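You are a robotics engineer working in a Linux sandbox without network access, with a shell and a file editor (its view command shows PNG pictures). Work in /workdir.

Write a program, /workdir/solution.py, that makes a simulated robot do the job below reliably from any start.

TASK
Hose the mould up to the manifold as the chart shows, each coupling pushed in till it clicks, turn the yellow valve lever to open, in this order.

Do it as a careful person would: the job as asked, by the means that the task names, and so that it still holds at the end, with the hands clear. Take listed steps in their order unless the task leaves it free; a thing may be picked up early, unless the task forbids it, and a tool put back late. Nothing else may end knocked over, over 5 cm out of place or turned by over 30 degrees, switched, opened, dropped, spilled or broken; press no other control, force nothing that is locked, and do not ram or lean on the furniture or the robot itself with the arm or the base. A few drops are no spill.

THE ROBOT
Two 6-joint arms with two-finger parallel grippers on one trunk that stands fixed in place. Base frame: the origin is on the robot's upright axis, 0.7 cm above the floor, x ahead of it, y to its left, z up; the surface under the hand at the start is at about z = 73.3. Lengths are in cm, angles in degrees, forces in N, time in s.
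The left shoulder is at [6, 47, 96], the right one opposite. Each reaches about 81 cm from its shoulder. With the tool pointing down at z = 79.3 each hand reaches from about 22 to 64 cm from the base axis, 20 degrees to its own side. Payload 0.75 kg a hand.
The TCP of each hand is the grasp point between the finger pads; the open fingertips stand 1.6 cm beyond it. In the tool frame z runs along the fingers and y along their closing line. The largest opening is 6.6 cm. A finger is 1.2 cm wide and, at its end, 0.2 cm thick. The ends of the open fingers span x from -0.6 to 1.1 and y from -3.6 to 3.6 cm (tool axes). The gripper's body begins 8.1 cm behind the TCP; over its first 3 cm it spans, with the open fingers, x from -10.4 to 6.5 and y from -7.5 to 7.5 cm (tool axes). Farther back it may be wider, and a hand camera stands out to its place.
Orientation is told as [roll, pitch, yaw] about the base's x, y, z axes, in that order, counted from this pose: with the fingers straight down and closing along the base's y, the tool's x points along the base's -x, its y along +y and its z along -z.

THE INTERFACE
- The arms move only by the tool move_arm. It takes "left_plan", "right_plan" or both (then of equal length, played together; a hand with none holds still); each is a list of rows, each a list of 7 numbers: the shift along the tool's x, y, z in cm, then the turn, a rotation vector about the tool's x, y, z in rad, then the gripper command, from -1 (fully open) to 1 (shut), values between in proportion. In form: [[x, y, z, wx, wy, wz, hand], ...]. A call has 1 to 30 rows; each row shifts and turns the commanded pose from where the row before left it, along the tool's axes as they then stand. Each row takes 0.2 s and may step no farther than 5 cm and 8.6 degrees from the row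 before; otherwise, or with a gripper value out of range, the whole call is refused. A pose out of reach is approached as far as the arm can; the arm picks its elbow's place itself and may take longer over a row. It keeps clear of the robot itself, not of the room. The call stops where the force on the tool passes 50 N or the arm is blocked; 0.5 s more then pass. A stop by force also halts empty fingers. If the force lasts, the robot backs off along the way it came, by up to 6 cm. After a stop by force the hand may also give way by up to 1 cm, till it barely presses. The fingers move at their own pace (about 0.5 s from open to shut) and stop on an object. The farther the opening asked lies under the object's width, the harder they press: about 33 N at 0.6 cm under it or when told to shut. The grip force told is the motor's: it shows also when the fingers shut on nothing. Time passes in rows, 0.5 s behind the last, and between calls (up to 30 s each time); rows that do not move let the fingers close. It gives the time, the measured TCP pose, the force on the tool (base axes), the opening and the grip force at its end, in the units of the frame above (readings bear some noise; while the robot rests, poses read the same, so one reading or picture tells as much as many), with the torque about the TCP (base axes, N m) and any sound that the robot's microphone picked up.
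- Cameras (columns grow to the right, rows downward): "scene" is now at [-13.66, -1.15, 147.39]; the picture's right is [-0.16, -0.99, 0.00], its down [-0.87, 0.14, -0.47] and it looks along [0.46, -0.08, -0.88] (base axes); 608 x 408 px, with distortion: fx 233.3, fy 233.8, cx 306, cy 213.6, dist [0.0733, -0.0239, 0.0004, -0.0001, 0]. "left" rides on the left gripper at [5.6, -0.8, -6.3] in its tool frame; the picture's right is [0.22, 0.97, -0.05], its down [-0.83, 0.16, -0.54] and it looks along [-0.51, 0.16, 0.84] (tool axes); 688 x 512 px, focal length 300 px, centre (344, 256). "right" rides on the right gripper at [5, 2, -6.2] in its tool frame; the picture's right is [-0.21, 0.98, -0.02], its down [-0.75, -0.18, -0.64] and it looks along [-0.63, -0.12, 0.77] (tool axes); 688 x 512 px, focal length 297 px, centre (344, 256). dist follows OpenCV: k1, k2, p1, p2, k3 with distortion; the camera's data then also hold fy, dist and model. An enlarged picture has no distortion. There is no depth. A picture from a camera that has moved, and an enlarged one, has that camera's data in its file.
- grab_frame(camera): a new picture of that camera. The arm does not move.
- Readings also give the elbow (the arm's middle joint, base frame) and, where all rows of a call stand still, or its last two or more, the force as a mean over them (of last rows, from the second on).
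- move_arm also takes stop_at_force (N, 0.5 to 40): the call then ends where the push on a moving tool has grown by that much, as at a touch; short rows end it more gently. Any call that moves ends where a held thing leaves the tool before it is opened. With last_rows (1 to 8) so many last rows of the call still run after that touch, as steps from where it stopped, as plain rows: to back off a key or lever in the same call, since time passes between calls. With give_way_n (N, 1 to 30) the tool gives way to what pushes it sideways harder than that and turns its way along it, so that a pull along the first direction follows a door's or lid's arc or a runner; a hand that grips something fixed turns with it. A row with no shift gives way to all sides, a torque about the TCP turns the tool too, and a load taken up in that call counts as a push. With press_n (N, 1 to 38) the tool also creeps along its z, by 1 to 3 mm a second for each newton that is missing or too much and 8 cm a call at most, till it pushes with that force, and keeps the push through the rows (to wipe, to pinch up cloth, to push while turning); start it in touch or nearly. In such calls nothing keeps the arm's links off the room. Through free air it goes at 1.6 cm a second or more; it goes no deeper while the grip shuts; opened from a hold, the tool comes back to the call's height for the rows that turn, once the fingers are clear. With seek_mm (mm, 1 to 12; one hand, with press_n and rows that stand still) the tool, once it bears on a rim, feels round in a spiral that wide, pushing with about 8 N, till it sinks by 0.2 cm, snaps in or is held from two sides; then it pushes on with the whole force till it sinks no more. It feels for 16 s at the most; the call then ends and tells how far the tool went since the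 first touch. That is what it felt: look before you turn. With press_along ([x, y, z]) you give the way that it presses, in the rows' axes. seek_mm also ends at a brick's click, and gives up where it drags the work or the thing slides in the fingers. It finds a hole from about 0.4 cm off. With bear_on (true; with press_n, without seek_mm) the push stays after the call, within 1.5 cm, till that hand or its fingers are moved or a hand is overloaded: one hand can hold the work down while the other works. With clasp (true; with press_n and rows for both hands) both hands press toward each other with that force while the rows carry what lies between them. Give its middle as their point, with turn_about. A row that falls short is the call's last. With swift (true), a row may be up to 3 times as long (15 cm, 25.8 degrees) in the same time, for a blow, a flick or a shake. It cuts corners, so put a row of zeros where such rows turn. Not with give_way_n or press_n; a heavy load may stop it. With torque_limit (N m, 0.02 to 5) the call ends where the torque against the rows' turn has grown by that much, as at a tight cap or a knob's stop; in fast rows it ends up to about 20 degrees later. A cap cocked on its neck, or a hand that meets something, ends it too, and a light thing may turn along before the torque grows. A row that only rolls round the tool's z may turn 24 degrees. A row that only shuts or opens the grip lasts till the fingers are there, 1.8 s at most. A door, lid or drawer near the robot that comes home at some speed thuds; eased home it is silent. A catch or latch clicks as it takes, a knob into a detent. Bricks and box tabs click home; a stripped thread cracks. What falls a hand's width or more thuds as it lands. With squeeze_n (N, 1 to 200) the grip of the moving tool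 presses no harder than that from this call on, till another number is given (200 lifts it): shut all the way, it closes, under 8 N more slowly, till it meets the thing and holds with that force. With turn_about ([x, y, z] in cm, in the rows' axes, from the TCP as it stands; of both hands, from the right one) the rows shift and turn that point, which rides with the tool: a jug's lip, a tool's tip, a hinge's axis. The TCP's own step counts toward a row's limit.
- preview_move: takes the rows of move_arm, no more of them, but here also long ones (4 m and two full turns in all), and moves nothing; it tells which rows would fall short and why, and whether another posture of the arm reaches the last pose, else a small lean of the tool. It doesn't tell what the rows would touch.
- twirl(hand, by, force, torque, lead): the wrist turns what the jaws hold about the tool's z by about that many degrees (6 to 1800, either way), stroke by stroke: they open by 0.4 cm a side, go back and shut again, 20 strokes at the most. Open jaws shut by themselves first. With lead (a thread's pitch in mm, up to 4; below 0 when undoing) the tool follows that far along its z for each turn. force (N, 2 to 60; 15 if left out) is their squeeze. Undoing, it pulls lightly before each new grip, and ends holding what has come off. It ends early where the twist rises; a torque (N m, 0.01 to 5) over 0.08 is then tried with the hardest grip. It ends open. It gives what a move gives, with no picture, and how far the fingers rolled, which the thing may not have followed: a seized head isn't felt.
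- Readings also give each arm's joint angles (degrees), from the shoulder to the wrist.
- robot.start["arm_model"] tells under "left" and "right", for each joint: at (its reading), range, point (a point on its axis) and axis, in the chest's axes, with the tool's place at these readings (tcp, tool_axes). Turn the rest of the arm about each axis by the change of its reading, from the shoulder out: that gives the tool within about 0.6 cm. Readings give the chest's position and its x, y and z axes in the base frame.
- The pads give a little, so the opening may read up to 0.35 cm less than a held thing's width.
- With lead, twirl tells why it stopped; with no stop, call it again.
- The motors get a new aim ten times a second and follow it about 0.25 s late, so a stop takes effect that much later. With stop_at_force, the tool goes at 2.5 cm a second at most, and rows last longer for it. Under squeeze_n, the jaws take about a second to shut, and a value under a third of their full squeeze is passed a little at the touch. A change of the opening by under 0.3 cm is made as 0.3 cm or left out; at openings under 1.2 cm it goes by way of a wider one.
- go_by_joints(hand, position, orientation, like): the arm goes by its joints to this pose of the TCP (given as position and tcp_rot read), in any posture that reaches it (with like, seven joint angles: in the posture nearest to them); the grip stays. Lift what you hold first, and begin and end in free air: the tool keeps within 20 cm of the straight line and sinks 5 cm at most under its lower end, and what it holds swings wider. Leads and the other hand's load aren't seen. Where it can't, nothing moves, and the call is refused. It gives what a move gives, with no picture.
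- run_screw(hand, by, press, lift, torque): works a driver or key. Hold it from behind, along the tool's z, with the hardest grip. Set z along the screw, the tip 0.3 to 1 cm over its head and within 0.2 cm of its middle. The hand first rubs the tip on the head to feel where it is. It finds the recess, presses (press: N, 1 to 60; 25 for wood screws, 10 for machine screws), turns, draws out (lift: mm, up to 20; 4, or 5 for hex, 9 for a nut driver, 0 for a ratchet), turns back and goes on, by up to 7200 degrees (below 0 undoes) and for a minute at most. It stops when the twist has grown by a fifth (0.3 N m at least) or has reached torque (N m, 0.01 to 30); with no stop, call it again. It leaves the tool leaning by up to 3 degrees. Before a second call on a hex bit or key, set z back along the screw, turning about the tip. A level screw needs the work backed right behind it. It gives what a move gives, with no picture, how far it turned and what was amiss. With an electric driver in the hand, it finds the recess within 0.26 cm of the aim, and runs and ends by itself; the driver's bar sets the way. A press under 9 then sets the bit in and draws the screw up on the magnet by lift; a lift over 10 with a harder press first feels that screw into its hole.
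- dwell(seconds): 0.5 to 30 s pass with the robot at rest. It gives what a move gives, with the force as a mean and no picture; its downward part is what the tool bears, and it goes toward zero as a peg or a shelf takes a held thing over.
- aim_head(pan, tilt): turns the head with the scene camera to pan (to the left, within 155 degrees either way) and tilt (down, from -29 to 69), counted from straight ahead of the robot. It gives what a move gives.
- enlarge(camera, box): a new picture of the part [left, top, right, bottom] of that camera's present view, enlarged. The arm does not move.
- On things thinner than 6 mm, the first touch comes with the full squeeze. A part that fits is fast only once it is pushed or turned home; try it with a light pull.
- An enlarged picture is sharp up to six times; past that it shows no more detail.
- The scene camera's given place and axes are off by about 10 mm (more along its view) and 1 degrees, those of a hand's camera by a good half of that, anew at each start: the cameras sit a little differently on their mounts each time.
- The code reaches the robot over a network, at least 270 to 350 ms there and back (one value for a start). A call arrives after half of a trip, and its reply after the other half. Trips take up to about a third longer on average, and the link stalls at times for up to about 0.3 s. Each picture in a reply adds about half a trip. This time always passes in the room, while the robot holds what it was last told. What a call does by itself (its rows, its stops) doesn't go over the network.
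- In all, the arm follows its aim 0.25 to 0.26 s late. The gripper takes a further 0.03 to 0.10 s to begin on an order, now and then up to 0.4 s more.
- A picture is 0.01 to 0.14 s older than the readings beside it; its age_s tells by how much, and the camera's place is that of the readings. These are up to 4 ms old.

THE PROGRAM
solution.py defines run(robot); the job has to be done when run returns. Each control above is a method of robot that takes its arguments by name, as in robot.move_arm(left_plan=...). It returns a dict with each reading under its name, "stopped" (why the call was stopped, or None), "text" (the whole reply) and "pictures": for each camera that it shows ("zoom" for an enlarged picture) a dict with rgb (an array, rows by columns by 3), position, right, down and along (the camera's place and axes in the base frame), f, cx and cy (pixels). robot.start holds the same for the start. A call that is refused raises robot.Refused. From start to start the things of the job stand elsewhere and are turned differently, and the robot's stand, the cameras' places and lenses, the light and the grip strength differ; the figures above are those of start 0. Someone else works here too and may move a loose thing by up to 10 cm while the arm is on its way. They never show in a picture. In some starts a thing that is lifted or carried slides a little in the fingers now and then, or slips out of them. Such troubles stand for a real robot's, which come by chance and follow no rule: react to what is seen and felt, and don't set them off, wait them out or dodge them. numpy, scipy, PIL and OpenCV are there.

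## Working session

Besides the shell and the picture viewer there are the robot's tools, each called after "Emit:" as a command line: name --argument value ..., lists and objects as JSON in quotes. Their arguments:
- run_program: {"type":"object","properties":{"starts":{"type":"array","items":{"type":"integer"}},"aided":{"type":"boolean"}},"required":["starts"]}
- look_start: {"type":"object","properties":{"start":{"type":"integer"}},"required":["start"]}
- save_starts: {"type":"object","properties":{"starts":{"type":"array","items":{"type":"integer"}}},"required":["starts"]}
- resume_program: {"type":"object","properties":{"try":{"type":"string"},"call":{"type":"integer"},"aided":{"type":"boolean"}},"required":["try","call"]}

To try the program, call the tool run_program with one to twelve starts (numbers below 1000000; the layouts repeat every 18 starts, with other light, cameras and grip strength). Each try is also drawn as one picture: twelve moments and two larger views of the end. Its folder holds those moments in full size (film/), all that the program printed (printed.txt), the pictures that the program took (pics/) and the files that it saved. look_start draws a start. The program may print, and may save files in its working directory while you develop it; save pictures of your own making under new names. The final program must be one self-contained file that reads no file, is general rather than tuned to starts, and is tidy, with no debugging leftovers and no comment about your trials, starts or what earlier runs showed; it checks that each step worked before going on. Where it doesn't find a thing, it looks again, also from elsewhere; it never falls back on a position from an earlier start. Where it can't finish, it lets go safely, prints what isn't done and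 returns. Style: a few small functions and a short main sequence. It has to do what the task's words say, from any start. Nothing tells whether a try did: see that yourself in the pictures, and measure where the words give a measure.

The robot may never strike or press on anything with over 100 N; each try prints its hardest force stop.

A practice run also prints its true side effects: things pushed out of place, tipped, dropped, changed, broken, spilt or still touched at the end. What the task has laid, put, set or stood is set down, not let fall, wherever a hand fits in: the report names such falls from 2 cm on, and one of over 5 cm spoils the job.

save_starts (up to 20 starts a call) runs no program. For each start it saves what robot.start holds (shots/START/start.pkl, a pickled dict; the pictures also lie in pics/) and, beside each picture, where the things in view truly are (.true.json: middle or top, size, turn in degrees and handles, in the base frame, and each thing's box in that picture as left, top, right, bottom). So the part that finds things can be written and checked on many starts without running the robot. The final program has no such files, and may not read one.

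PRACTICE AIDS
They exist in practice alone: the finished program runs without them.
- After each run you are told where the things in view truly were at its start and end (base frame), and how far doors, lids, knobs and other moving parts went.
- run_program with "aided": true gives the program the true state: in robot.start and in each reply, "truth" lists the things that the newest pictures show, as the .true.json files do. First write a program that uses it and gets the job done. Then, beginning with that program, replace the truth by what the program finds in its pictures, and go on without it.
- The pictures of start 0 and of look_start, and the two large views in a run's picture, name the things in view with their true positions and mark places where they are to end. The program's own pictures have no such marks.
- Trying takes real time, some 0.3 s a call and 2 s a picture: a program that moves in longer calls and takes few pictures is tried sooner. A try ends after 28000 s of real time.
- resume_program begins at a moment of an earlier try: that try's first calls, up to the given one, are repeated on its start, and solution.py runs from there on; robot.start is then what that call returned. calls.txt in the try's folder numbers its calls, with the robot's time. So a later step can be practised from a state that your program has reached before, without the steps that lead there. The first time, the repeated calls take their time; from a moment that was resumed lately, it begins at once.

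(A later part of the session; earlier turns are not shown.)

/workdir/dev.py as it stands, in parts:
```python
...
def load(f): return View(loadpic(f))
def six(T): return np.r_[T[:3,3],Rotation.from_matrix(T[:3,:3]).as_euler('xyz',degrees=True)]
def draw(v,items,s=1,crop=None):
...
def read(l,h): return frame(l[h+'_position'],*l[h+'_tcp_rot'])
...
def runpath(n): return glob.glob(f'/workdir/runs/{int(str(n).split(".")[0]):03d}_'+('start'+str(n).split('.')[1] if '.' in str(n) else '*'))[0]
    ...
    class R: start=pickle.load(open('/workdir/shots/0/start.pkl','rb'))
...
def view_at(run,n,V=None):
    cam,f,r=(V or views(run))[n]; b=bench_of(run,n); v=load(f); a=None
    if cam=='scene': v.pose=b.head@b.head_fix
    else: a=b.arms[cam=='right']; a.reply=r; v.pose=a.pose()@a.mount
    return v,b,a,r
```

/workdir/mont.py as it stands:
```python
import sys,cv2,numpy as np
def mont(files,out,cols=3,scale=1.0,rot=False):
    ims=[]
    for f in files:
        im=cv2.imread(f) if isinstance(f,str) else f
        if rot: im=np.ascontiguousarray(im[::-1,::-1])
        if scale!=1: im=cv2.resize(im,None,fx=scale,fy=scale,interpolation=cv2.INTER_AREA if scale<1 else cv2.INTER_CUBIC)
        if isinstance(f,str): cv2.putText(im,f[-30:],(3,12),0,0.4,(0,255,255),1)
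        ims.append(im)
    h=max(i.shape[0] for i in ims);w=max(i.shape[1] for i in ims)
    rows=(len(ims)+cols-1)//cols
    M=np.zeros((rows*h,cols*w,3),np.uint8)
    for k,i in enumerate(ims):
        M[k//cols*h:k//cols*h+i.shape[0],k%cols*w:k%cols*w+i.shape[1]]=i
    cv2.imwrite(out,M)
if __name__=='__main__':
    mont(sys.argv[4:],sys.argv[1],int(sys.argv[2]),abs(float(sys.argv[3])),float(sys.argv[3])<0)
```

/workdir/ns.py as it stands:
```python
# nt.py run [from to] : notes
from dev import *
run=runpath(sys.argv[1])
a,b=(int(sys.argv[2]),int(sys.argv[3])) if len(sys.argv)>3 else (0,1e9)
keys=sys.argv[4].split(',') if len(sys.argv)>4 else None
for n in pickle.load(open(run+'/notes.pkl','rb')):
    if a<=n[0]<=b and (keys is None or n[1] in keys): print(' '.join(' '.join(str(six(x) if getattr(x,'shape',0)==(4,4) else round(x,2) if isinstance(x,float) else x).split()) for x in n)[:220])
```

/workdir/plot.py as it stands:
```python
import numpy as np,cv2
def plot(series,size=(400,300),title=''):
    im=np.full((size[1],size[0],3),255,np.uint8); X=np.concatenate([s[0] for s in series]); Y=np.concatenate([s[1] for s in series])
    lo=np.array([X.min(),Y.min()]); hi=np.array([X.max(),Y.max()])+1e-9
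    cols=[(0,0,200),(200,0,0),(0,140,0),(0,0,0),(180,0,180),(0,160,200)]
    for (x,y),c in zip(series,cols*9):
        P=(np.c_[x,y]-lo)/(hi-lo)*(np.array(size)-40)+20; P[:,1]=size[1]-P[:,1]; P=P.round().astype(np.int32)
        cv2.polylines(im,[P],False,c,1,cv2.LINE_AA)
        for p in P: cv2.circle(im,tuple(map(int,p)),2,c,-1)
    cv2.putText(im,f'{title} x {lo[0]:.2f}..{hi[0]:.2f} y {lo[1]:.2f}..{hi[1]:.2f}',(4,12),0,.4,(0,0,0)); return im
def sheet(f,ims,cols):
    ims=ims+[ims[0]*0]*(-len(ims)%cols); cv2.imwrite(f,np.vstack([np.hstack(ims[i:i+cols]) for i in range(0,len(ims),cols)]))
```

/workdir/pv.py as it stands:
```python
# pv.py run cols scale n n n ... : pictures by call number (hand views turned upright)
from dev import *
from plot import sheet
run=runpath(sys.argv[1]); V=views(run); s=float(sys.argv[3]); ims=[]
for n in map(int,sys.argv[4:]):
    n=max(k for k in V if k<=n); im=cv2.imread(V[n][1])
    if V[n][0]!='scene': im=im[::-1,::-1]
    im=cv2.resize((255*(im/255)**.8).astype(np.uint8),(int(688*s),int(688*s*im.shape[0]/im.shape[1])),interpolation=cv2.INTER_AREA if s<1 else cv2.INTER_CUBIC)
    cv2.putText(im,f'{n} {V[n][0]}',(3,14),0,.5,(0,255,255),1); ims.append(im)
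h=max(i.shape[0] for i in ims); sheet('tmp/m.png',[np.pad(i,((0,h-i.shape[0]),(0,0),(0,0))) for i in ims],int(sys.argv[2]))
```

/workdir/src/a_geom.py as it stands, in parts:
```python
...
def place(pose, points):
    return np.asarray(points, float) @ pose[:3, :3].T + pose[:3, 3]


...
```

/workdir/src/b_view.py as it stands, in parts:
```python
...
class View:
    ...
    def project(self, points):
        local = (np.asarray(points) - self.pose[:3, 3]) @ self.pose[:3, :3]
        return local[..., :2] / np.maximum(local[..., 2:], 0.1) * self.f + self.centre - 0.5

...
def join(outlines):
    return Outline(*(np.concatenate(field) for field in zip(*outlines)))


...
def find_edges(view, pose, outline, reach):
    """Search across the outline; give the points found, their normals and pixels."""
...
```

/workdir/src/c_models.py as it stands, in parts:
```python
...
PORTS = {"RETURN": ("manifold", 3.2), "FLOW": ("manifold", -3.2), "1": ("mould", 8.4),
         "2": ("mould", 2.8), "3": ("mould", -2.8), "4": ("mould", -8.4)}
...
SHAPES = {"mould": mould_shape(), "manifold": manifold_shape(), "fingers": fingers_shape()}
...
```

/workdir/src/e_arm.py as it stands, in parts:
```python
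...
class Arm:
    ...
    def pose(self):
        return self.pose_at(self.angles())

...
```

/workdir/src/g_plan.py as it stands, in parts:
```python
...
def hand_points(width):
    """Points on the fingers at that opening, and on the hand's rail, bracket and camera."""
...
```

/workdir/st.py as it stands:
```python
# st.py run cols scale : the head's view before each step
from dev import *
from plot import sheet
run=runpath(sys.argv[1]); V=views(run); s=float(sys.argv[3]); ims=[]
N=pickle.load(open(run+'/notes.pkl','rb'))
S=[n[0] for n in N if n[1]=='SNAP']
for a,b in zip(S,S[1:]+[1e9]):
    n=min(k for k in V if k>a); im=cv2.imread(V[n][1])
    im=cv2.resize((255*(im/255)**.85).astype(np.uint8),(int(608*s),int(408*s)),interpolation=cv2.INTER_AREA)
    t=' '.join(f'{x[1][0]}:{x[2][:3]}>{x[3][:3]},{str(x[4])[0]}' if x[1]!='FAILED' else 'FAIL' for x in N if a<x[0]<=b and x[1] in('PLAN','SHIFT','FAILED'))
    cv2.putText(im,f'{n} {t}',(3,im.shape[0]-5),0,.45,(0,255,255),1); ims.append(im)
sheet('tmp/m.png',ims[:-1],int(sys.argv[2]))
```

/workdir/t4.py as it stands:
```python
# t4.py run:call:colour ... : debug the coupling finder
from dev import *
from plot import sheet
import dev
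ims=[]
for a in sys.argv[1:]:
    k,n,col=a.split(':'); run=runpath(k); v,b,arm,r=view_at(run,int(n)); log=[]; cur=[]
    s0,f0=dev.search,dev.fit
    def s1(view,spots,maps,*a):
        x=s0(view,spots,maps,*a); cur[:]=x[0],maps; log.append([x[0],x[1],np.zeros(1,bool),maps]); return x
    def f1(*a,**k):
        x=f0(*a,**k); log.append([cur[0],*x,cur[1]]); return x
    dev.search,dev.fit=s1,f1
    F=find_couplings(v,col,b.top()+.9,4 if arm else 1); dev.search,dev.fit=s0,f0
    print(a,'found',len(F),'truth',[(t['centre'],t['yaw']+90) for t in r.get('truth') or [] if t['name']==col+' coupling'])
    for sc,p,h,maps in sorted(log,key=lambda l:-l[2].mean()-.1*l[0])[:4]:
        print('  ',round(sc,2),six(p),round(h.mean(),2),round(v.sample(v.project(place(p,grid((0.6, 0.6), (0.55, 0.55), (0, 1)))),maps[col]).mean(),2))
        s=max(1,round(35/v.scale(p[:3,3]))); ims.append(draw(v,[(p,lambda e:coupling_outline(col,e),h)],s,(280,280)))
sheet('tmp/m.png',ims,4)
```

View /workdir/tmp/m.png

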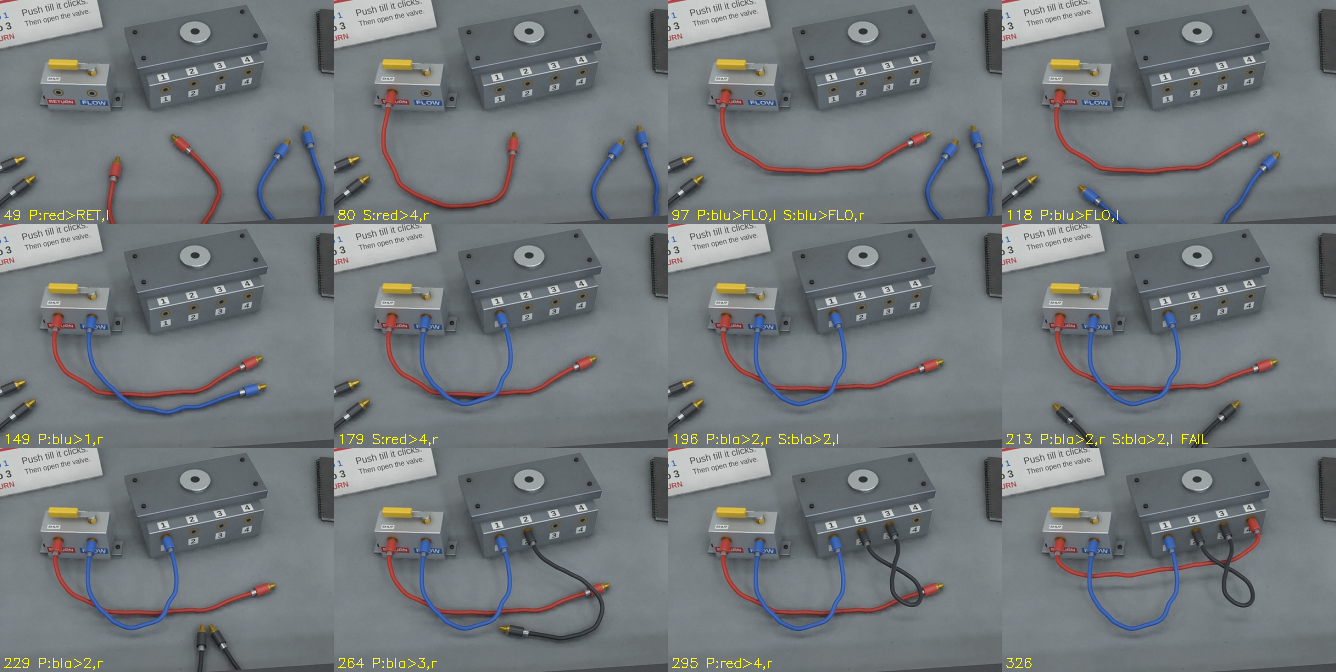

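```bash
cd /workdir && rm -f tmp/m.png; python st.py 15.2 4 .55; python ns.py 15.2 75 200 | grep -v "refit\|ends\|home\|SNAP\| pick " | cut -c1-130
```

```text
76 PLAN blue FLOW right 0.59 [-0.4 0. -0.85 0. 10. 0. ]
84 down [ 35.04 -35.53 75.2 0.04 2.19 37.8 ] [ 0.24 -0.08 0.15 -0. -0.01 -0.01] [-2.6, -1.7, 4.5]
85 opening 1.66
87 sight [-0.73 -0.04 -1.24 -0.04 9.92 -0.53] [49.67 -1.32 80.09 -0.28 0.2 -4.25] 56
89 run -1 [-1.33 -0.52 -1.15 16.67 0.84 0.01] [-11.4, -10.3, 2.5]
90 sight [-0.75 -0.03 -1.31 -0.08 9.9 -0.8 ] [49.5 -1.27 80.16 -0.09 0.14 -4.29] 44
95 STOP ['stopped in row 1 (right hand): the force on the tool passed its limit at 62 N (the readings are from after the stop); th
97 FAILED port FLOW is not where it was seen
98 in RETURN 0.51 [ 1.35 0.01 -0.03 -0. 0.26 -0.65]
98 in FLOW 0.26 [ 0.94 0.03 -0. -0. -0. 0.08]
100 PLAN blue FLOW right 0.77 [-0.4 0. -0.85 0. 16. 0. ]
108 down [ 38.76 -32.96 75.17 -0.07 0.95 90.88] [-0.22 0.29 -0.1 0.01 0. -0. ] [-3.0, -1.3, 3.7]
109 opening 1.66
111 sight [ -0.44 -0.18 -1.11 -6.51 33.17 -12.74] [49.51 -1.31 80.18 0.03 0.11 -4.37] 73
113 run -1 [-1.39 -0.67 -1.29 16.69 0.86 0.04] [-5.9, -7.6, 2.3]
114 sight [ -0.42 -0.18 -1.12 -6.35 32.75 -12.45] [49.58 -1.33 80.19 0.12 0.05 -4.38] 56
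116 run -0.6 [-0.59 0.11 0.16 18.02 -0.26 -0.08] [-7.0, -8.8, 2.7]
117 sight [ -0.34 -0.2 -1.18 -6.49 32.73 -12.71] [49.64 -1.33 80.15 0.11 0.03 -4.26] 69
119 run -0.6 [-0.6 0.03 -0.01 18.05 0.05 -0.09] [-7.5, -9.0, 3.2]
120 sight [ -0.35 -0.2 -1.17 -6.56 32.95 -12.83] [49.64 -1.32 80.15 0.19 -0.01 -4.11] 70
122 run 0.8 [ 0.3 0.3 -0.12 17.8 0.31 0.28] [-9.2, -10.9, 2.3]
124 run -0.6 [-0.62 0.02 0.12 17.92 0.03 -0.04] [-7.8, -9.2, 4.0]
125 sight [ -0.33 -0.21 -1.19 -6.71 33.09 -13.11] [49.64 -1.31 80.16 0.24 -0.06 -4.03] 67
127 run 0.8 [ 0.36 0.4 -0.13 18.05 0.26 0.28] [-7.0, -6.4, 5.1]
128 push 6 [ 0.37 0.43 -0.18 17.85 0.22 0.87] [-11.5, -6.4, 2.9]
129 push 9 [ 0.38 0.47 -0.21 17.74 -0.08 0.93] [-16.4, -9.5, 4.9]
130 push 12 [ 0.39 0.47 -0.24 17.45 -0.22 1.37] [-17.5, -7.3, 4.1]
131 push 15 [ 0.43 0.46 -0.27 17.72 -0.17 1.03] [-20.2, -4.8, 3.6]
132 push 18 [ 0.44 0.45 -0.29 16.99 -0.34 1.8 ] [-22.0, -6.1, 3.3]
133 STOP ['stopped in row 4 (right hand): the arm was blocked; the commanded pose is now the measured one']
137 FAILED the coupling did not click in port FLOW
138 in RETURN 0.51 [ 1.32 -0.01 -0.04 -0. 0.4 -0.6 ]
138 in FLOW 0.26 [ 1.64 0.33 0.04 -0.01 -0.38 4.12]
138 PLAN blue FLOW right 0.76 [-0.4 0. -0.85 0. 16. 0. ]
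146 down [45.09 -3.57 75.39 -0.05 2.13 21.7 ] [-0.1 -0.1 -0.08 -0. 0. 0. ] [-10.3, -12.5, 3.5]
147 opening 1.66
149 sight [ 1.17 -0.56 -2.2 -6.06 31.8 -12.12] [49.49 -1.29 80.16 0.21 -0.09 -4.02] 87
151 run -1 [-1.38 -0.65 -1.1 16.73 0.86 -0.22] [-6.6, -8.7, 3.7]
152 sight [ 1.26 -0.58 -2.25 -6.35 32.51 -12.66] [49.62 -1.36 80.19 0.42 -0.14 -4.07] 58
154 run -0.6 [-0.69 -0.05 0.06 18.13 -0.11 -0.08] [-6.1, -8.7, 3.8]
155 sight [ 1.32 -0.6 -2.31 -6.51 32.81 -12.96] [49.67 -1.33 80.19 0.33 -0.16 -4.04] 59
157 run 0.8 [ 0.71 -0.02 -0.07 17.94 0.2 0.05] [-7.9, -8.6, 3.0]
158 push 6 [ 2.49 -1.38 0.06 17.69 -0.17 -1.45] [-5.8, -8.3, 1.7]
162 FAILED the coupling did not click in port FLOW
163 in RETURN 0.51 [ 1.25 -0.01 -0.04 -0. 0.41 -0.67]
163 in 1 0.19 [ 0.89 0. -0.01 -0. 0.04 -0.13]
163 PLAN blue 1 right 1.0 [-0.4 0. -0.85 0. 16. 0. ]
171 down [ 37.59 -30.99 75.27 -0.06 2.25 -50.63] [-0.08 -0.19 -0.13 -0.01 0. -0. ] [-0.1, 1.3, 4.3]
172 opening 1.66
174 sight [ -0.53 -0.17 -1.26 -5.92 29.81 -12.2 ] [ 51.07 -25.2 80.04 0.06 0.18 -9.56] 80
176 run -1 [-1.5 -0.43 -0.91 -0.92 0.92 -0.04] [-8.9, -8.5, 1.7]
177 sight [ -0.55 -0.16 -1.24 -6.31 31.09 -12.98] [ 51.08 -25.23 79.96 0.2 0.13 -9.58] 77
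179 run -0.6 [-0.68 -0.09 0.01 -0.02 -0.04 -0.08] [-9.3, -7.6, 3.3]
180 sight [ -0.54 -0.17 -1.26 -6.32 31.17 -12.99] [ 51.07 -25.27 79.97 0.15 0.04 -9.51] 117
182 run 0.8 [ 0.28 0.32 -0.12 -0.12 0.38 0.35] [-13.3, -9.4, 2.9]
184 run -0.6 [-0.61 -0.03 0.02 -0.13 0.02 -0.06] [-9.0, -7.8, 2.2]
185 sight [ -0.53 -0.17 -1.26 -6.21 30.82 -12.79] [ 51.06 -25.27 79.99 0.19 -0. -9.51] 120
187 run 0.8 [ 0.31 0.34 -0.1 0.09 0.27 0.22] [-8.8, -4.8, 4.0]
189 run -0.6 [-0.61 0. 0.01 -0.01 -0.09 -0.03] [-8.9, -7.2, 1.7]
190 sight [ -0.54 -0.17 -1.25 -6.44 31.72 -13.23] [ 51.06 -25.26 79.99 0.12 -0.06 -9.5 ] 117
192 run 0.8 [ 0.3 0.36 -0.07 -0.01 0.35 0.33] [-12.5, -9.9, 2.8]
194 run -0.6 [-0.61 -0. 0.03 -0.03 -0.01 0.03] [-8.2, -7.5, 2.7]
195 sight [ -0.56 -0.16 -1.24 -6.37 31.28 -13.09] [ 51.08 -25.25 79.98 0.12 -0.1 -9.48] 126
197 run 0.8 [ 0.27 0.38 -0.19 0.11 0.37 0.48] [-13.7, -10.7, 2.7]
199 run -0.6 [-0.63 0.13 0.02 0.27 0.02 0.07] [-8.6, -8.3, 2.3]
200 sight [ -0.53 -0.17 -1.26 -6.49 31.7 -13.32] [ 51.08 -25.27 79.97 0.25 0. -9.53] 132
```

View /workdir/tmp/m.png

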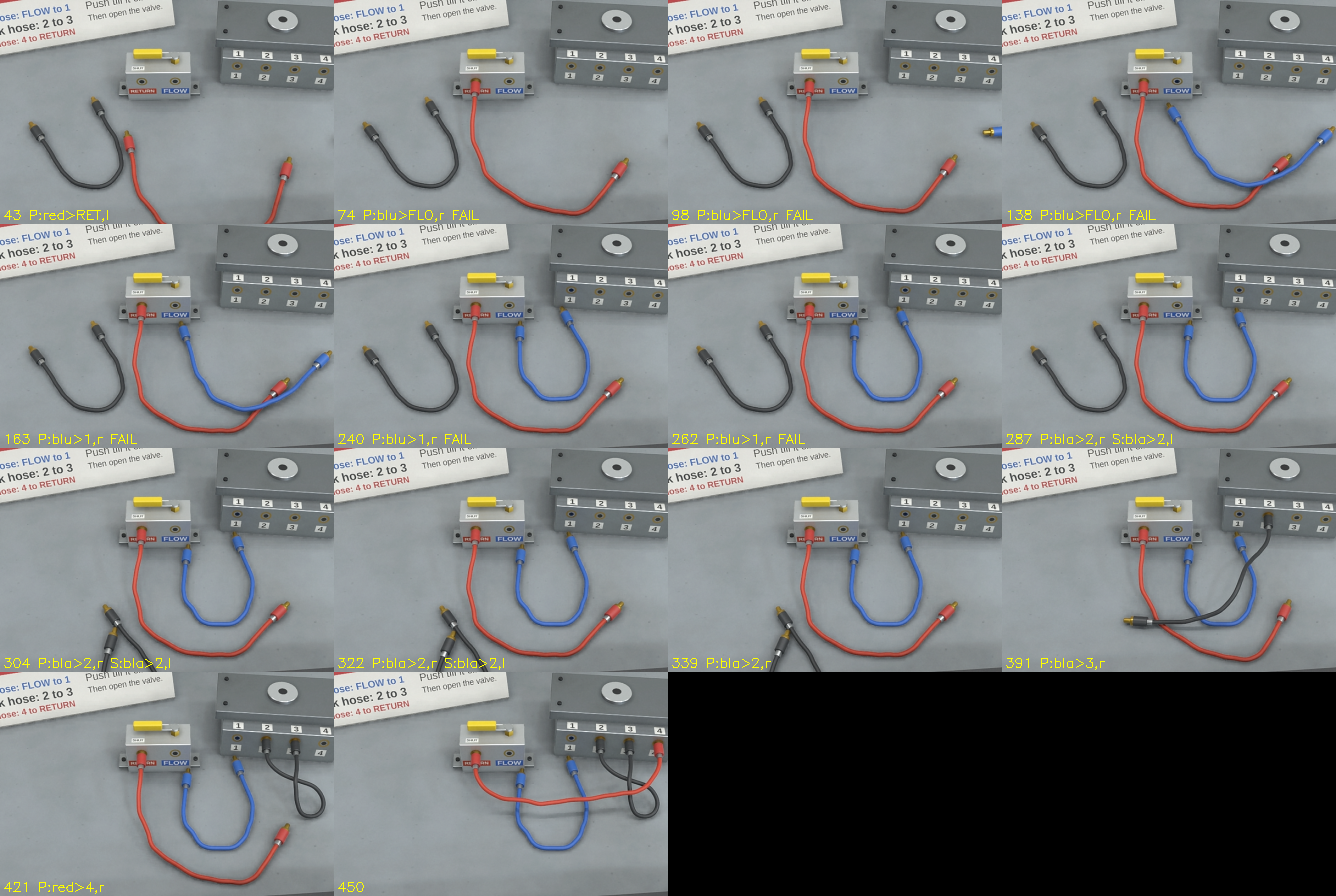

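```bash
cd /workdir && cat > sv.py <<'E'
# sv.py cols scale run:n ... : in-hand pictures with the noted fits
from dev import *
from plot import sheet
ims=[]; s=float(sys.argv[2])
for a in sys.argv[3:]:
    k,n=a.split(':'); n=int(n); run=runpath(k); v,b,arm,r=view_at(run,n); N=pickle.load(open(run+'/notes.pkl','rb'))
    plan=[x for x in N if x[0]<n and x[1] in('PLAN','SHIFT')][-1]; col,name=plan[2:4]; items=[]
    for x in N:
        if x[0]==n and x[1]=='sight': items=[(arm.pose()@x[2],partial(coupling_outline,col)),(x[3],SHAPES[PORTS[name][0]].outline)]
        if (x[0]==n and x[1]=='pick') or (x[0]==n+2 and x[1]=='down' and not items): items=[(x[2],partial(coupling_outline,col))]
    out=[]
    for T,o in items:
        if callable(o): o=o(place(inv(T),v.pose[:3,3]))
        rows,nn,px=find_edges(v,T,o,2); h=np.zeros(len(o.points),bool); h[rows]=abs(np.sum((v.project(place(T,o.points[rows]))-px)*nn,1))<1.2; out.append((T,o,h))
    v.rgb=255*(v.rgb.clip(0)/255)**.7
    im=draw(v,out)[::-1,::-1]; im=cv2.resize(im,(int(688*s),int(512*s)),interpolation=cv2.INTER_AREA); cv2.putText(im,a+''.join(f' {h.mean():.2f}' for _,_,h in out),(3,14),0,.5,(0,255,255),1); ims.append(im)
sheet('tmp/m.png',ims,int(sys.argv[1]))
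E
rm -f tmp/m.png; python sv.py 2 1 15.2:87 15.2:90 15.2:111 15.2:149; python ns.py 15.2 0 999 refit | awk '{printf "%s:%s ",$1,$3}'; cat > cl.py <<'E'
# cl.py run from to side : calls
from dev import *
run=runpath(sys.argv[1]); h={'l':'left','r':'right'}[sys.argv[4]]
for l in pickle.load(open(run+'/log.pkl','rb')):
    r=l[3]
    if int(sys.argv[2])<=r['n']<=int(sys.argv[3]) and l[1]=='call' and 'time' in r: print(r['n'],l[0][:4],len(l[2].get(h+'_plan',[])),r[h+'_position'],r[h+'_tcp_rot'],r[h+'_wrist_force'],r[h+'_opening'],[round(x) for x in r[h+'_joint angles']],(r['stopped'] or '')[:60])
E
echo; python cl.py 15.2 88 97 r
```

```text
47:0.94 49:0.93 54:0.47 57:0.57 60:0.6 80:0.91 82:0.89 87:0.6 90:0.53 104:0.86 106:0.83 111:0.65 114:0.67 117:0.63 120:0.59 125:0.63 142:0.91 144:0.9 149:0.59 152:0.5 155:0.64 167:0.89 169:0.88 174:0.57 177:0.6 180:0.54 185:0.56 190:0.58 195:0.55 200:0.56 205:0.58 210:0.56 215:0.56 220:0.54 225:0.55 244:0.83 246:0.86 251:0.5 254:0.45 266:0.88 268:0.84 273:0.72 276:0.72 279:0.7 292:0.94 294:0.86 310:0.9 312:0.85 327:0.87 329:0.85 365:0.91 367:0.85 372:0.49 375:0.46 378:0.43 395:0.92 397:0.88 402:0.45 405:0.42 408:0.47 425:0.92 427:0.91 432:0.57 435:0.52 438:0.56 
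88 move 2 [44.14, -4.49, 80.11] [19.0, -5.9, -12.9] [8.8, 9.9, -4.0] 1.66 [46, 42, 0, 78, 7, 40, 54] 
89 move 5 [45.92, -4.65, 80.97] [19.6, -6.1, -13.0] [-11.4, -10.3, 2.5] 1.66 [45, 43, 0, 75, 8, 43, 52] 
91 move 6 [43.74, -5.21, 78.8] [17.4, -4.9, -12.9] [12.5, 11.9, -5.1] 1.66 [46, 43, 0, 79, 7, 41, 53] 
92 move 23 [36.6, -35.68, 79.0] [1.7, -9.7, 29.5] [2.8, 1.2, 3.6] 1.66 [18, 14, 0, 133, 9, 24, -19] 
93 move 5 [36.65, -35.74, 77.01] [1.6, -9.6, 29.6] [2.2, 0.3, 5.7] 1.66 [18, 18, 0, 133, 10, 21, -21] 
94 move 4 [36.74, -35.64, 76.59] [1.3, -10.7, 29.1] [-11.3, -4.5, 38.6] 1.66 [18, 18, 0, 134, 10, 18, -21] 
95 move 1 [36.72, -35.79, 76.35] [1.2, -10.5, 29.2] [0.0, 0.3, 3.7] 2.95 [18, 19, 0, 134, 10, 18, -21] stopped in row 1 (right hand): the force on the tool passed 
96 move 15 [35.5, -35.83, 96.31] [3.0, -10.0, 29.8] [0.4, -1.0, -7.3] 3.24 [18, -11, 0, 121, 6, 60, -15] 
97 go_b 0 [26.96, -51.94, 107.26] [0.5, 1.2, 0.2] [0.7, -0.2, -5.9] 3.24 [-13, -26, 0, 113, 0, 95, -14] 
```

View /workdir/tmp/m.png

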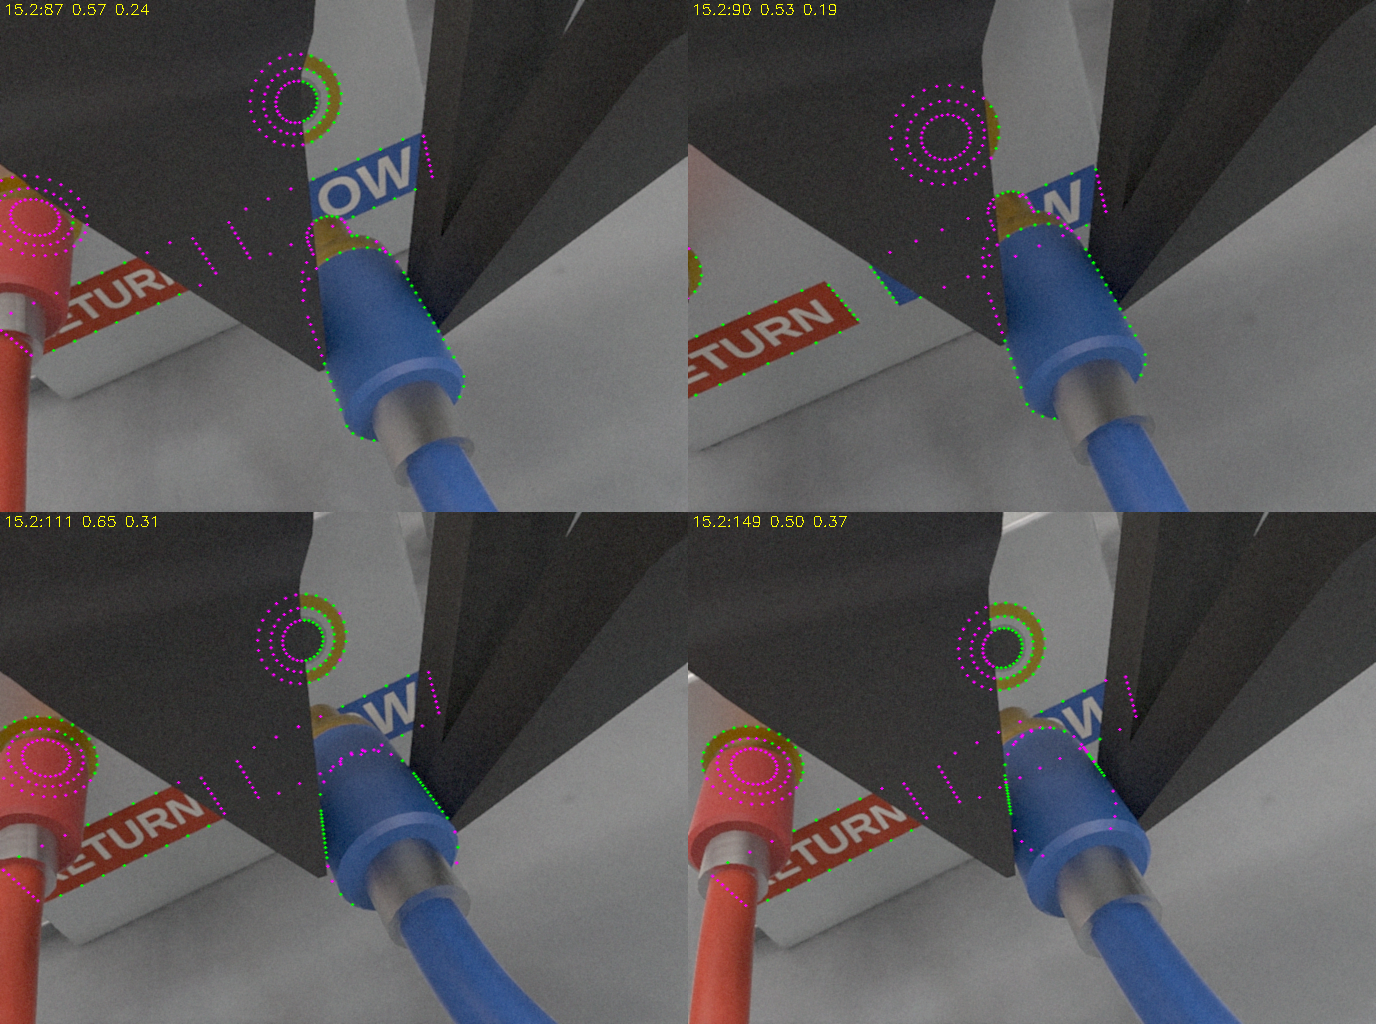

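```bash
cd /workdir && cat > su.py <<'E'
# su.py run... : one line for each plugging attempt
from dev import *
for k in sys.argv[1:]:
  for run in sorted(glob.glob(f'/workdir/runs/{int(k.split(".")[0]):03d}_'+('start'+k.split('.')[1] if '.' in k else '*'))):
    N=pickle.load(open(run+'/notes.pkl','rb')); S=[i for i,n in enumerate(N) if n[1]=='SNAP']; print(run[14:])
    for a,b in zip(S,S[1:]):
        G={}
        for n in N[a:b]: G.setdefault(n[1],[]).append(n[2:])
        if 'SHIFT' in G: s='shift {} {} {}'.format(*G['SHIFT'][0][:3]); g=G['SHIFT'][0][3]
        elif 'PLAN' in G: s='{1} {2} {3:.2f}'.format(*G['PLAN'][0][:4]); g=G['PLAN'][0][4]
        elif 'FAILED' in G or 'push' in G: s='?'; g=np.eye(4)
        else: continue
        s=f' {N[a][0]} {s} t{six(g)[4]:.0f}'
        if 'down' in G: s+=f" dn{len(G['down'])} {G['down'][-1][1][:3]}"
        if 'opening' in G and not 1.6<G['opening'][0][0]<1.72: s+=f" op{G['opening'][0][0]}"
        if 'sight' in G: s+=f" g{six(G['sight'][-1][0])[[0,2,4]]} h{min(x[2] for x in G['sight'])}"
        if 'run' in G: R=[x for x in G['run'] if x[0]>0]; s+=f" runs{len(G['run'])}/{len(R)} "+''.join(str(x[1][:3,3]) for x in R[-2:])
        if 'push' in G: s+=f" F{G['push'][-1][0]}{G['push'][-1][1][:3,3]}"
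        if 'STOP' in G: s+=' STOP'
        if 'FAILED' in G: s+=' FAIL '+G['FAILED'][0][0][-30:]
        print(' '.join(s.split()))
E
python su.py 15
```

```text
015_start0
46 shift black 3 right t28 dn1 [-0.06 -0.14 -0.14]
63 RETURN left 0.22 t28 dn1 [-0.02 0.05 0.05] g[-0.59 -0.88 26.9 ] h89 runs3/1 [ 0.46 -0.01 0.03] F21[1.11 0.05 0.05]
93 shift black 3 right t22 dn1 [-0.18 -0.35 -0.25]
110 shift black 3 right t22 dn1 [-0.09 0.06 -0.07]
128 shift blue FLOW right t22 dn1 [-0.03 0.08 0.35]
147 shift blue FLOW right t28 dn1 [-0.14 0. 0.06]
164 FLOW left 0.72 t16 dn1 [-0.08 0.03 -0.05] g[-0.46 -0.84 15.96] h64 runs3/1 [ 0.39 -0.06 -0.17] F18[ 1.04 0.02 -0.13] STOP FAIL ing did not click in port FLOW
194 ? t0 dn3 [-0.06 -0.11 0.34] F15[ 1.07 -0.07 0.18]
216 1 right 0.82 t16 dn1 [ 0.12 -0.1 -0.05] g[-0.58 -0.76 14.81] h56 runs3/1 [ 0.6 0. -0.05] F21[1.36 0.03 0.06]
246 shift red 4 right t22 dn1 [-0.03 0.01 -0.06]
263 shift red 4 right t22 dn1 [-0.16 -0.26 -0.16]
280 shift red 4 right t22 dn1 [ 0.05 -0.02 0.14]
297 shift red 4 right t22 dn1 [-0.05 -0.05 -0.06]
314 shift red 4 right t22 dn1 [-0.07 -0.3 -0.18]
331 shift red 4 right t22 dn1 [-0.05 0. -0.01]
348 shift red 4 right t22 dn1 [-0.07 -0.11 -0.13]
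365 shift red 4 right t22 dn1 [-0.08 -0. 0.07]
382 2 right 0.92 t16 dn1 [-0.11 0.05 0.02] g[-0.45 -1.09 15.97] h80 runs3/1 [ 0.5 -0.04 -0.08] F27[ 1.44 0. -0.1 ]
427 shift red 4 right t22 dn1 [ 0.03 0. -0.04]
444 3 right 0.96 t16 FAIL pling is not where it was seen
449 3 right 0.96 t16 FAIL pling is not where it was seen
454 3 right 0.96 t16 FAIL pling is not where it was seen
459 4 right 0.97 t16 dn1 [-0.17 -0.19 -0.14] g[-0.33 -0.91 14.84] h94 runs5/1 [ 0.64 -0.04 -0.07] F27[ 1.38 -0.04 -0.09]
015_start13
40 RETURN right 0.58 t16 dn1 [-0.03 -0.28 -0.02] g[-0.36 -0.88 14.23] h50 runs5/2 [ 0.09 0.52 -0.2 ][ 0.43 0.03 -0.09] F18[ 1.14 -0.06 -0.1 ] STOP
75 shift red 4 right t10 dn1 [ 0.04 -0.02 0.08]
92 FLOW right 0.80 t16 dn1 [0.06 0.48 0.05] g[-0.65 -1.1 15.27] h77 runs3/1 [ 0.38 0.02 -0.09] F21[ 1.17 -0.08 -0.08] STOP
125 shift red 4 right t10 dn1 [0.07 0.05 0.1 ]
142 1 right 0.82 t16 dn1 [0.07 0.02 0.03] g[-0.61 -1.15 15.72] h148 runs3/1 [ 0.55 -0.02 -0.09] F27[ 1.36 -0.07 -0.04]
177 shift black 2 left t22 dn1 [-0.1 0.01 -0.03]
194 2 right 0.43 t22 dn1 [-0.09 0.07 -0.03] g[-0.58 -0.89 22.8 ] h199 runs3/1 [ 0.72 -0.06 -0.08] F21[ 1.4 -0.07 -0.06]
225 3 right 0.76 t16 dn1 [ 0.03 -0.04 0.27] g[-0.62 -1.48 15.82] h144 runs3/1 [ 0.56 0.02 -0.14] F24[ 1.45 0.02 -0.06]
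256 4 right 0.43 t28 dn1 [-0.06 -0.12 0.1 ] op2.26 FAIL e red coupling was not gripped
271 4 right 0.43 t28 dn1 [-0.15 -0.31 0.07] op2.39 FAIL e red coupling was not gripped
297 4 right 0.32 t28 dn1 [-0.28 -0.14 0.25] op2.23 FAIL e red coupling was not gripped
015_start2
42 RETURN left 0.64 t16 dn1 [-0.05 0.21 0.33] g[-0.5 -1.34 15.51] h91 runs3/1 [ 0.53 -0.01 -0.16] F21[ 1.21 -0.05 -0.21] STOP
73 FLOW right 0.59 t10 dn1 [ 0.24 -0.08 0.15] g[-0.75 -1.31 9.9 ] h44 runs1/0 STOP FAIL FLOW is not where it was seen
97 FLOW right 0.77 t16 dn1 [-0.22 0.29 -0.1 ] g[-0.33 -1.19 33.09] h56 runs6/2 [ 0.3 0.3 -0.12][ 0.36 0.4 -0.13] F18[ 0.44 0.45 -0.29] STOP FAIL ing did not click in port FLOW
137 FLOW right 0.76 t16 dn1 [-0.1 -0.1 -0.08] g[ 1.32 -2.31 32.81] h58 runs3/1 [ 0.71 -0.02 -0.07] F6[ 2.49 -1.38 0.06] FAIL ing did not click in port FLOW
162 1 right 1.00 t16 dn1 [-0.08 -0.19 -0.13] g[-0.51 -1.27 30.63] h77 runs21/10 [ 0.29 0.21 -0.19][ 0.33 0.18 -0.15] F24[ 0.43 0.14 -0.24] STOP FAIL upling did not click in port 1
239 1 right 0.99 t16 dn1 [ 0. -0.02 -0.01] g[-0.33 -1.06 14.04] h32 runs1/0 FAIL ort 1 is not where it was seen
261 1 right 0.85 t22 dn1 [ 0.02 -0.08 0.04] g[ 1.27 -2.83 37.5 ] h68 runs3/1 [0.75 0.06 0.06] F6[ 2.02 -0.89 0.29] FAIL upling did not click in port 1
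286 shift black 2 left t22 dn1 [-0.11 0.17 -0.07]
303 shift black 2 left t22 dn1 [0.02 0.04 0.03]
321 shift black 2 left t22 dn1 [-0.17 0.09 0.04]
338 2 right 0.16 t4 dn1 [ 0.04 -0.06 0.05] g[-0.7 -0.74 5.68] h90 runs3/1 [ 0.52 -0.05 -0.14] F21[ 1.44 -0.16 -0.17]
390 3 right 1.00 t16 dn1 [0.06 0.06 0.05] g[-0.67 -0.83 14.31] h71 runs3/1 [ 0.55 -0.06 -0.13] F21[ 1.44 -0.12 -0.16]
420 4 right 0.94 t16 dn1 [ 0.12 -0.01 -0.08] g[-0.56 -0.96 13.73] h68 runs3/1 [ 0.62 -0.03 -0.11] F18[ 1.28 -0.1 -0.11]
015_start3
48 RETURN left 1.00 t16 dn1 [-0. -0. 0.17] g[-0.41 -1.09 14.36] h79 runs3/1 [ 0.44 0.05 -0.09] F24[ 1.35 0.14 -0.05]
79 shift red 4 right t22 dn1 [-0. 0.08 0.01]
96 shift blue FLOW right t28 dn2 [ 0.02 -0.28 -0.11] STOP
117 FLOW left 1.00 t16 dn1 [ 0. -0.03 -0.15] g[-0.49 -0.84 15.21] h59 runs3/1 [ 0.53 -0. -0.1 ] F24[ 1.39 0.14 -0.07]
148 1 right 0.74 t16 dn1 [ 0.06 0.06 -0. ] g[-0.62 -1. 14.53] h94 runs3/1 [ 0.43 0.01 -0.11] F21[ 1.29 -0.01 -0.1 ]
178 shift red 4 right t22 dn1 [ 0.26 -0.18 -0.29]
195 shift black 2 left t22 dn1 [0.02 0.06 0.11]
212 shift black 2 left t28 dn1 [ 0.03 -0.04 0.23] STOP FAIL the left arm was stopped
228 2 right 0.94 t16 dn1 [ 0.08 -0.09 -0.03] g[-0.66 -1.03 14.69] h123 runs3/1 [ 0.55 -0. -0.15] F24[ 1.45 -0.04 -0.15]
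263 3 right 1.00 t16 dn1 [0.06 0.1 0.1 ] g[-0.62 -1.18 15.74] h120 runs3/1 [ 0.49 -0. -0.16] F24[ 1.46 -0.05 -0.19]
294 4 right 1.00 t16 dn1 [-0.01 -0.09 -0.11] g[-0.45 -0.93 14.63] h106 runs3/1 [ 0.47 0.02 -0.1 ] F24[ 1.39 -0.02 -0.07]
```

```bash
cd /workdir && rm -f tmp/m.png; python st.py 15.0 5 .45; cp tmp/m.png tmp/m2.png; python pv.py 15.13 3 .6 257 262 264 266 272 298; python ns.py 15.0 0 999 SHIFT | cut -c1-20,50-150; python ns.py 15.0 444 449
```

```text
48 SHIFT black 3 rig [40.23 8.31 73.91 -0.11 2.8 31.64] [ 44.5 -15. 74.6 0. 0. -25. ]
95 SHIFT black 3 rig [ 44.65 -14.67 74.03 1.08 7.33 -31.21] [ 46. -24. 74.63 0. 0. -25. ]
112 SHIFT black 3 ri] [34.35 3.16 73.68 0.03 0.47 79.17] [ 43. -22.5 74.63 0. 0. -25. ]
132 SHIFT blue FLOW . ] [ 41.33 -27.69 74. -0.13 3.2 -4.61] [44.5 1.5 74.63 0. 0. 25. ]
149 SHIFT blue FLOW . ] [45.25 1.06 74.03 -0.83 7.76 35.81] [32.5 6. 74.63 0. 0. 25. ]
248 SHIFT red 4 righ[ 50.48 -20.61 74.28 0.15 4.05 -31.7 ] [ 49. -31.5 74.64 0. 0. -25. ]
265 SHIFT red 4 righ[ 48.56 -26.45 74.33 1.41 12.73 -47.4 ] [ 47.5 -31.5 74.64 0. 0. -25. ]
282 SHIFT red 4 righ[ 46.88 -27.99 74.39 2.98 16.27 -51.39] [ 47.5 -33. 74.64 0. 0. -25. ]
299 SHIFT red 4 righ[ 47.2 -27.19 74.46 1.57 15.9 -36.78] [ 47.5 -31.5 74.64 0. 0. -25. ]
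316 SHIFT red 4 righ[ 47.22 -27.66 74.45 1.66 16.17 -36.34] [ 47.5 -31.5 74.64 0. 0. -25. ]
333 SHIFT red 4 righ[ 47.29 -28.07 74.5 -0.32 14.96 -38.43] [ 47.5 -31.5 74.64 0. 0. -25. ]
350 SHIFT red 4 righ[ 46.38 -28.71 74.41 3.64 15.02 -44.87] [ 47.5 -31.5 74.64 0. 0. -25. ]
367 SHIFT red 4 righ[ 46.93 -28.17 74.45 1.46 15. -36.95] [ 49. -30. 74.64 0. 0. -25. ]
429 SHIFT red 4 righ[ 51.33 -25.08 74.3 -0.37 3.25 -24.96] [ 49. -30. 74.64 0. 0. -25. ]
444 home right [ 27.27 -52.05 107.69 -0.1 0.8 -0.1 ] None
444 SNAP
445 in 1 0.5 [ 1.18 -0.05 -0.03 0. -0.03 -1.16]
445 in FLOW 0.51 [ 1.1 -0.1 -0.03 0. 0.12 0.15]
445 in 2 0.52 [ 1.45 -0.05 0.03 0.01 -0.9 -0.97]
445 in RETURN 0.52 [ 1.07 -0.09 -0.04 0. 0.22 1.11]
445 in 3 0.2 [ 1.48 -0.21 0.07 0. -0.69 -0.69]
445 ends red [ 47.94 -28.84 74.34 0.52 3.39 -42.58] ([49.5, 11.6, 78.9], 7.0, 91) ([47.9, -29.6, 74.2], -44.0, 90)
445 ends black [ 45.29 -20.62 74.36 0.4 2.34 -64.65] ([45.2, -21.5, 74.2], -68.0, 90) ([53.8, -15.8, 78.9], 24.0, 90)
445 PLAN black 3 right 0.96 [-0.4 0. -0.85 0. 16. 0. ]
449 home right [ 27.24 -52.07 107.75 -0.2 0.5 0. ] None
449 FAILED the black coupling is not where it was seen
449 SNAP
```

View /workdir/tmp/m2.png

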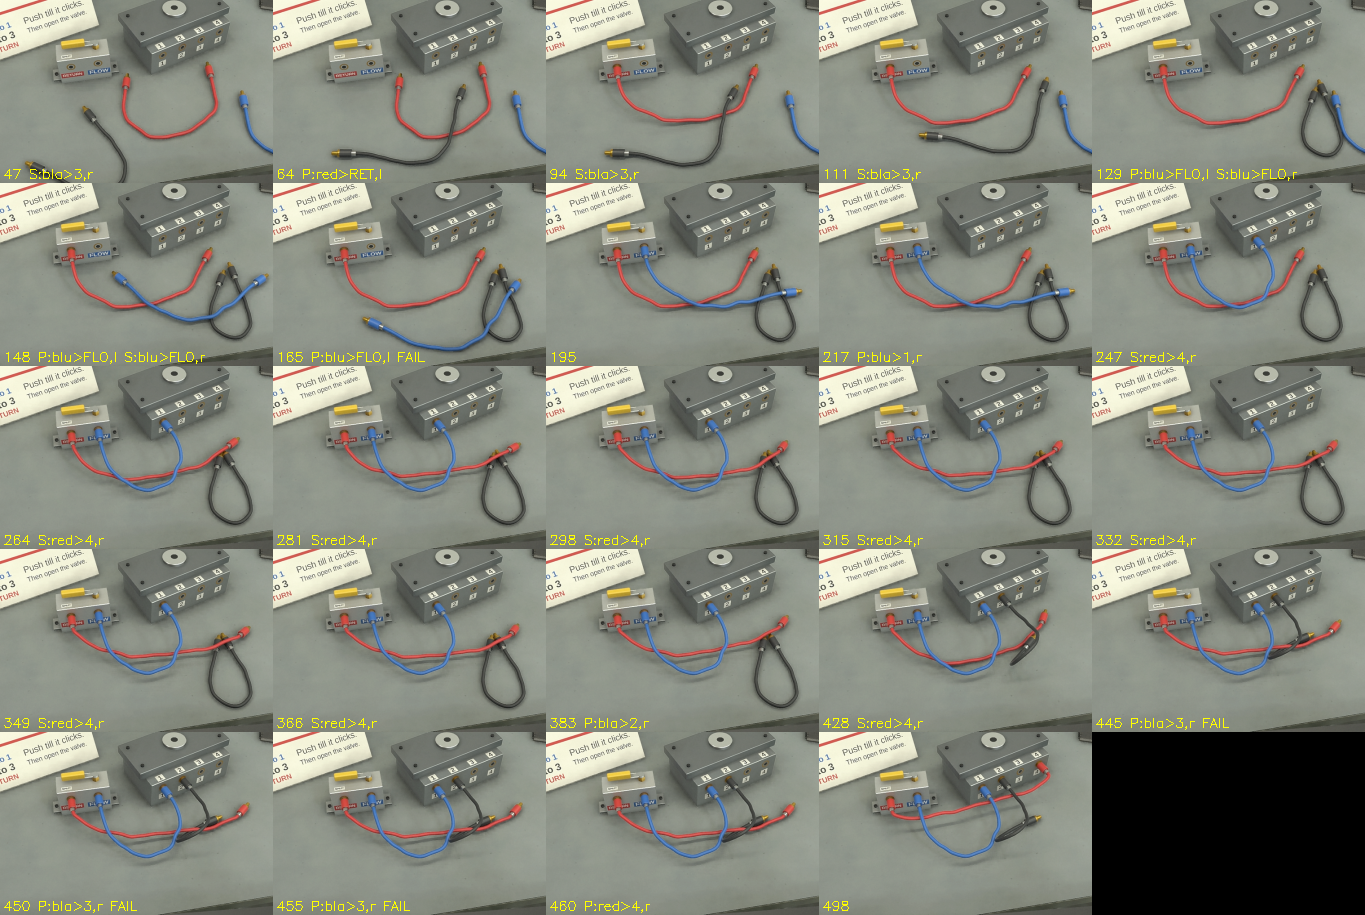

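View /workdir/tmp/m.png

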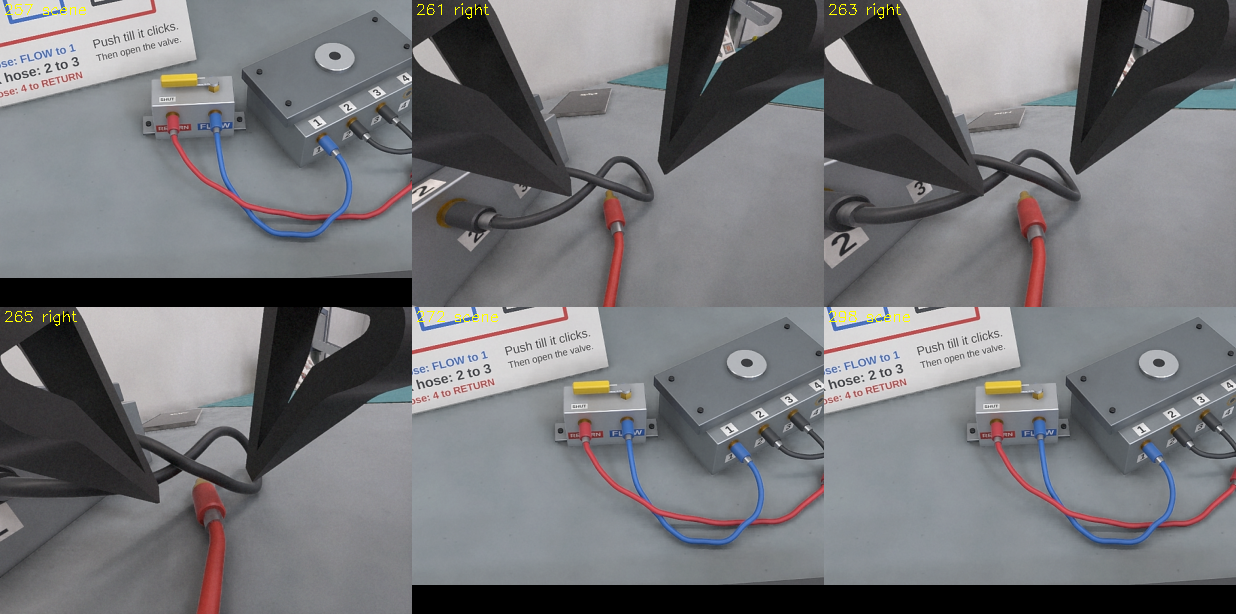

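```bash
cd /workdir && python - <<'E'
from dev import *
L=pickle.load(open(runpath('15.3')+'/log.pkl','rb'))
for l in L:
    r=l[3]
    if l[1]=='call' and r['n'] in (111,112,113,114,115,116,208,209,210,211,223,224,225):
        h='right' if r['n']<200 else 'left'; P=place(read(r,h),hand_points(3.3)); i=P[:,0].argmin(); print(r['n'],P[i],place(read(r,h),(0,0,20)),'reach' in r['text'])
E
rm -f tmp/m.png; python t4.py 15.0:447:black; cp tmp/m.png tmp/m2.png; python pv.py 15.0 1 .7 447; python mont.py tmp/m3.png 1 1 tmp/m2.png >/dev/null; python - <<'E'
import cv2,numpy as np
a=cv2.imread('/workdir/tmp/m.png'); b=cv2.imread('/workdir/tmp/m2.png')[:,:560]; cv2.imwrite('/workdir/tmp/m.png',np.hstack([a,np.pad(b,((0,a.shape[0]-280),(0,0),(0,0)))]))
E
```

```text
111 [19.24 10.33 78.61] [20.11  7.68 93.73] False
112 [19.35 10.82 78.05] [20.17  7.86 93.11] False
113 [19.36 11.   78.1 ] [20.2   7.84 93.12] False
114 [18.08  9.89 78.51] [19.05  7.25 93.62] True
115 [18.06  9.91 78.59] [19.03  7.24 93.69] True
116 [18.06  9.91 78.59] [19.03  7.24 93.69] True
208 [ 18.74 -11.01  79.31] [19.99 -9.02 94.5 ] False
209 [ 18.83 -11.45  78.93] [20.05 -9.18 94.09] False
210 [ 18.68 -11.52  78.81] [19.91 -9.2  93.96] False
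211 [ 17.62 -10.89  96.61] [ 18.8   -9.02 111.82] False
223 [19.79 16.98 81.12] [21.92  9.75 93.32] False
224 [ 18.01 -16.37  83.97] [18.1  -8.13 95.71] False
225 [ 18.01 -16.37  83.97] [18.1  -8.13 95.71] True
15.0:447:black found 0 truth [([45.2, -21.5, 74.2], -68.0), ([53.8, -15.8, 78.9], 24.0)]
   1.23 [ 48.53 -29.18  74.08   0.18   4.06 -54.93] 0.47 0.04
   1.23 [ 48.55 -29.25  73.95  -0.4    2.36 -55.01] 0.44 0.05
   1.23 [ 48.38 -29.08  73.92   0.08  -1.72 -53.04] 0.4 0.06
   1.41 [  49.59  -26.14   68.99    1.     10.24 -132.85] 0.35 0.81
```

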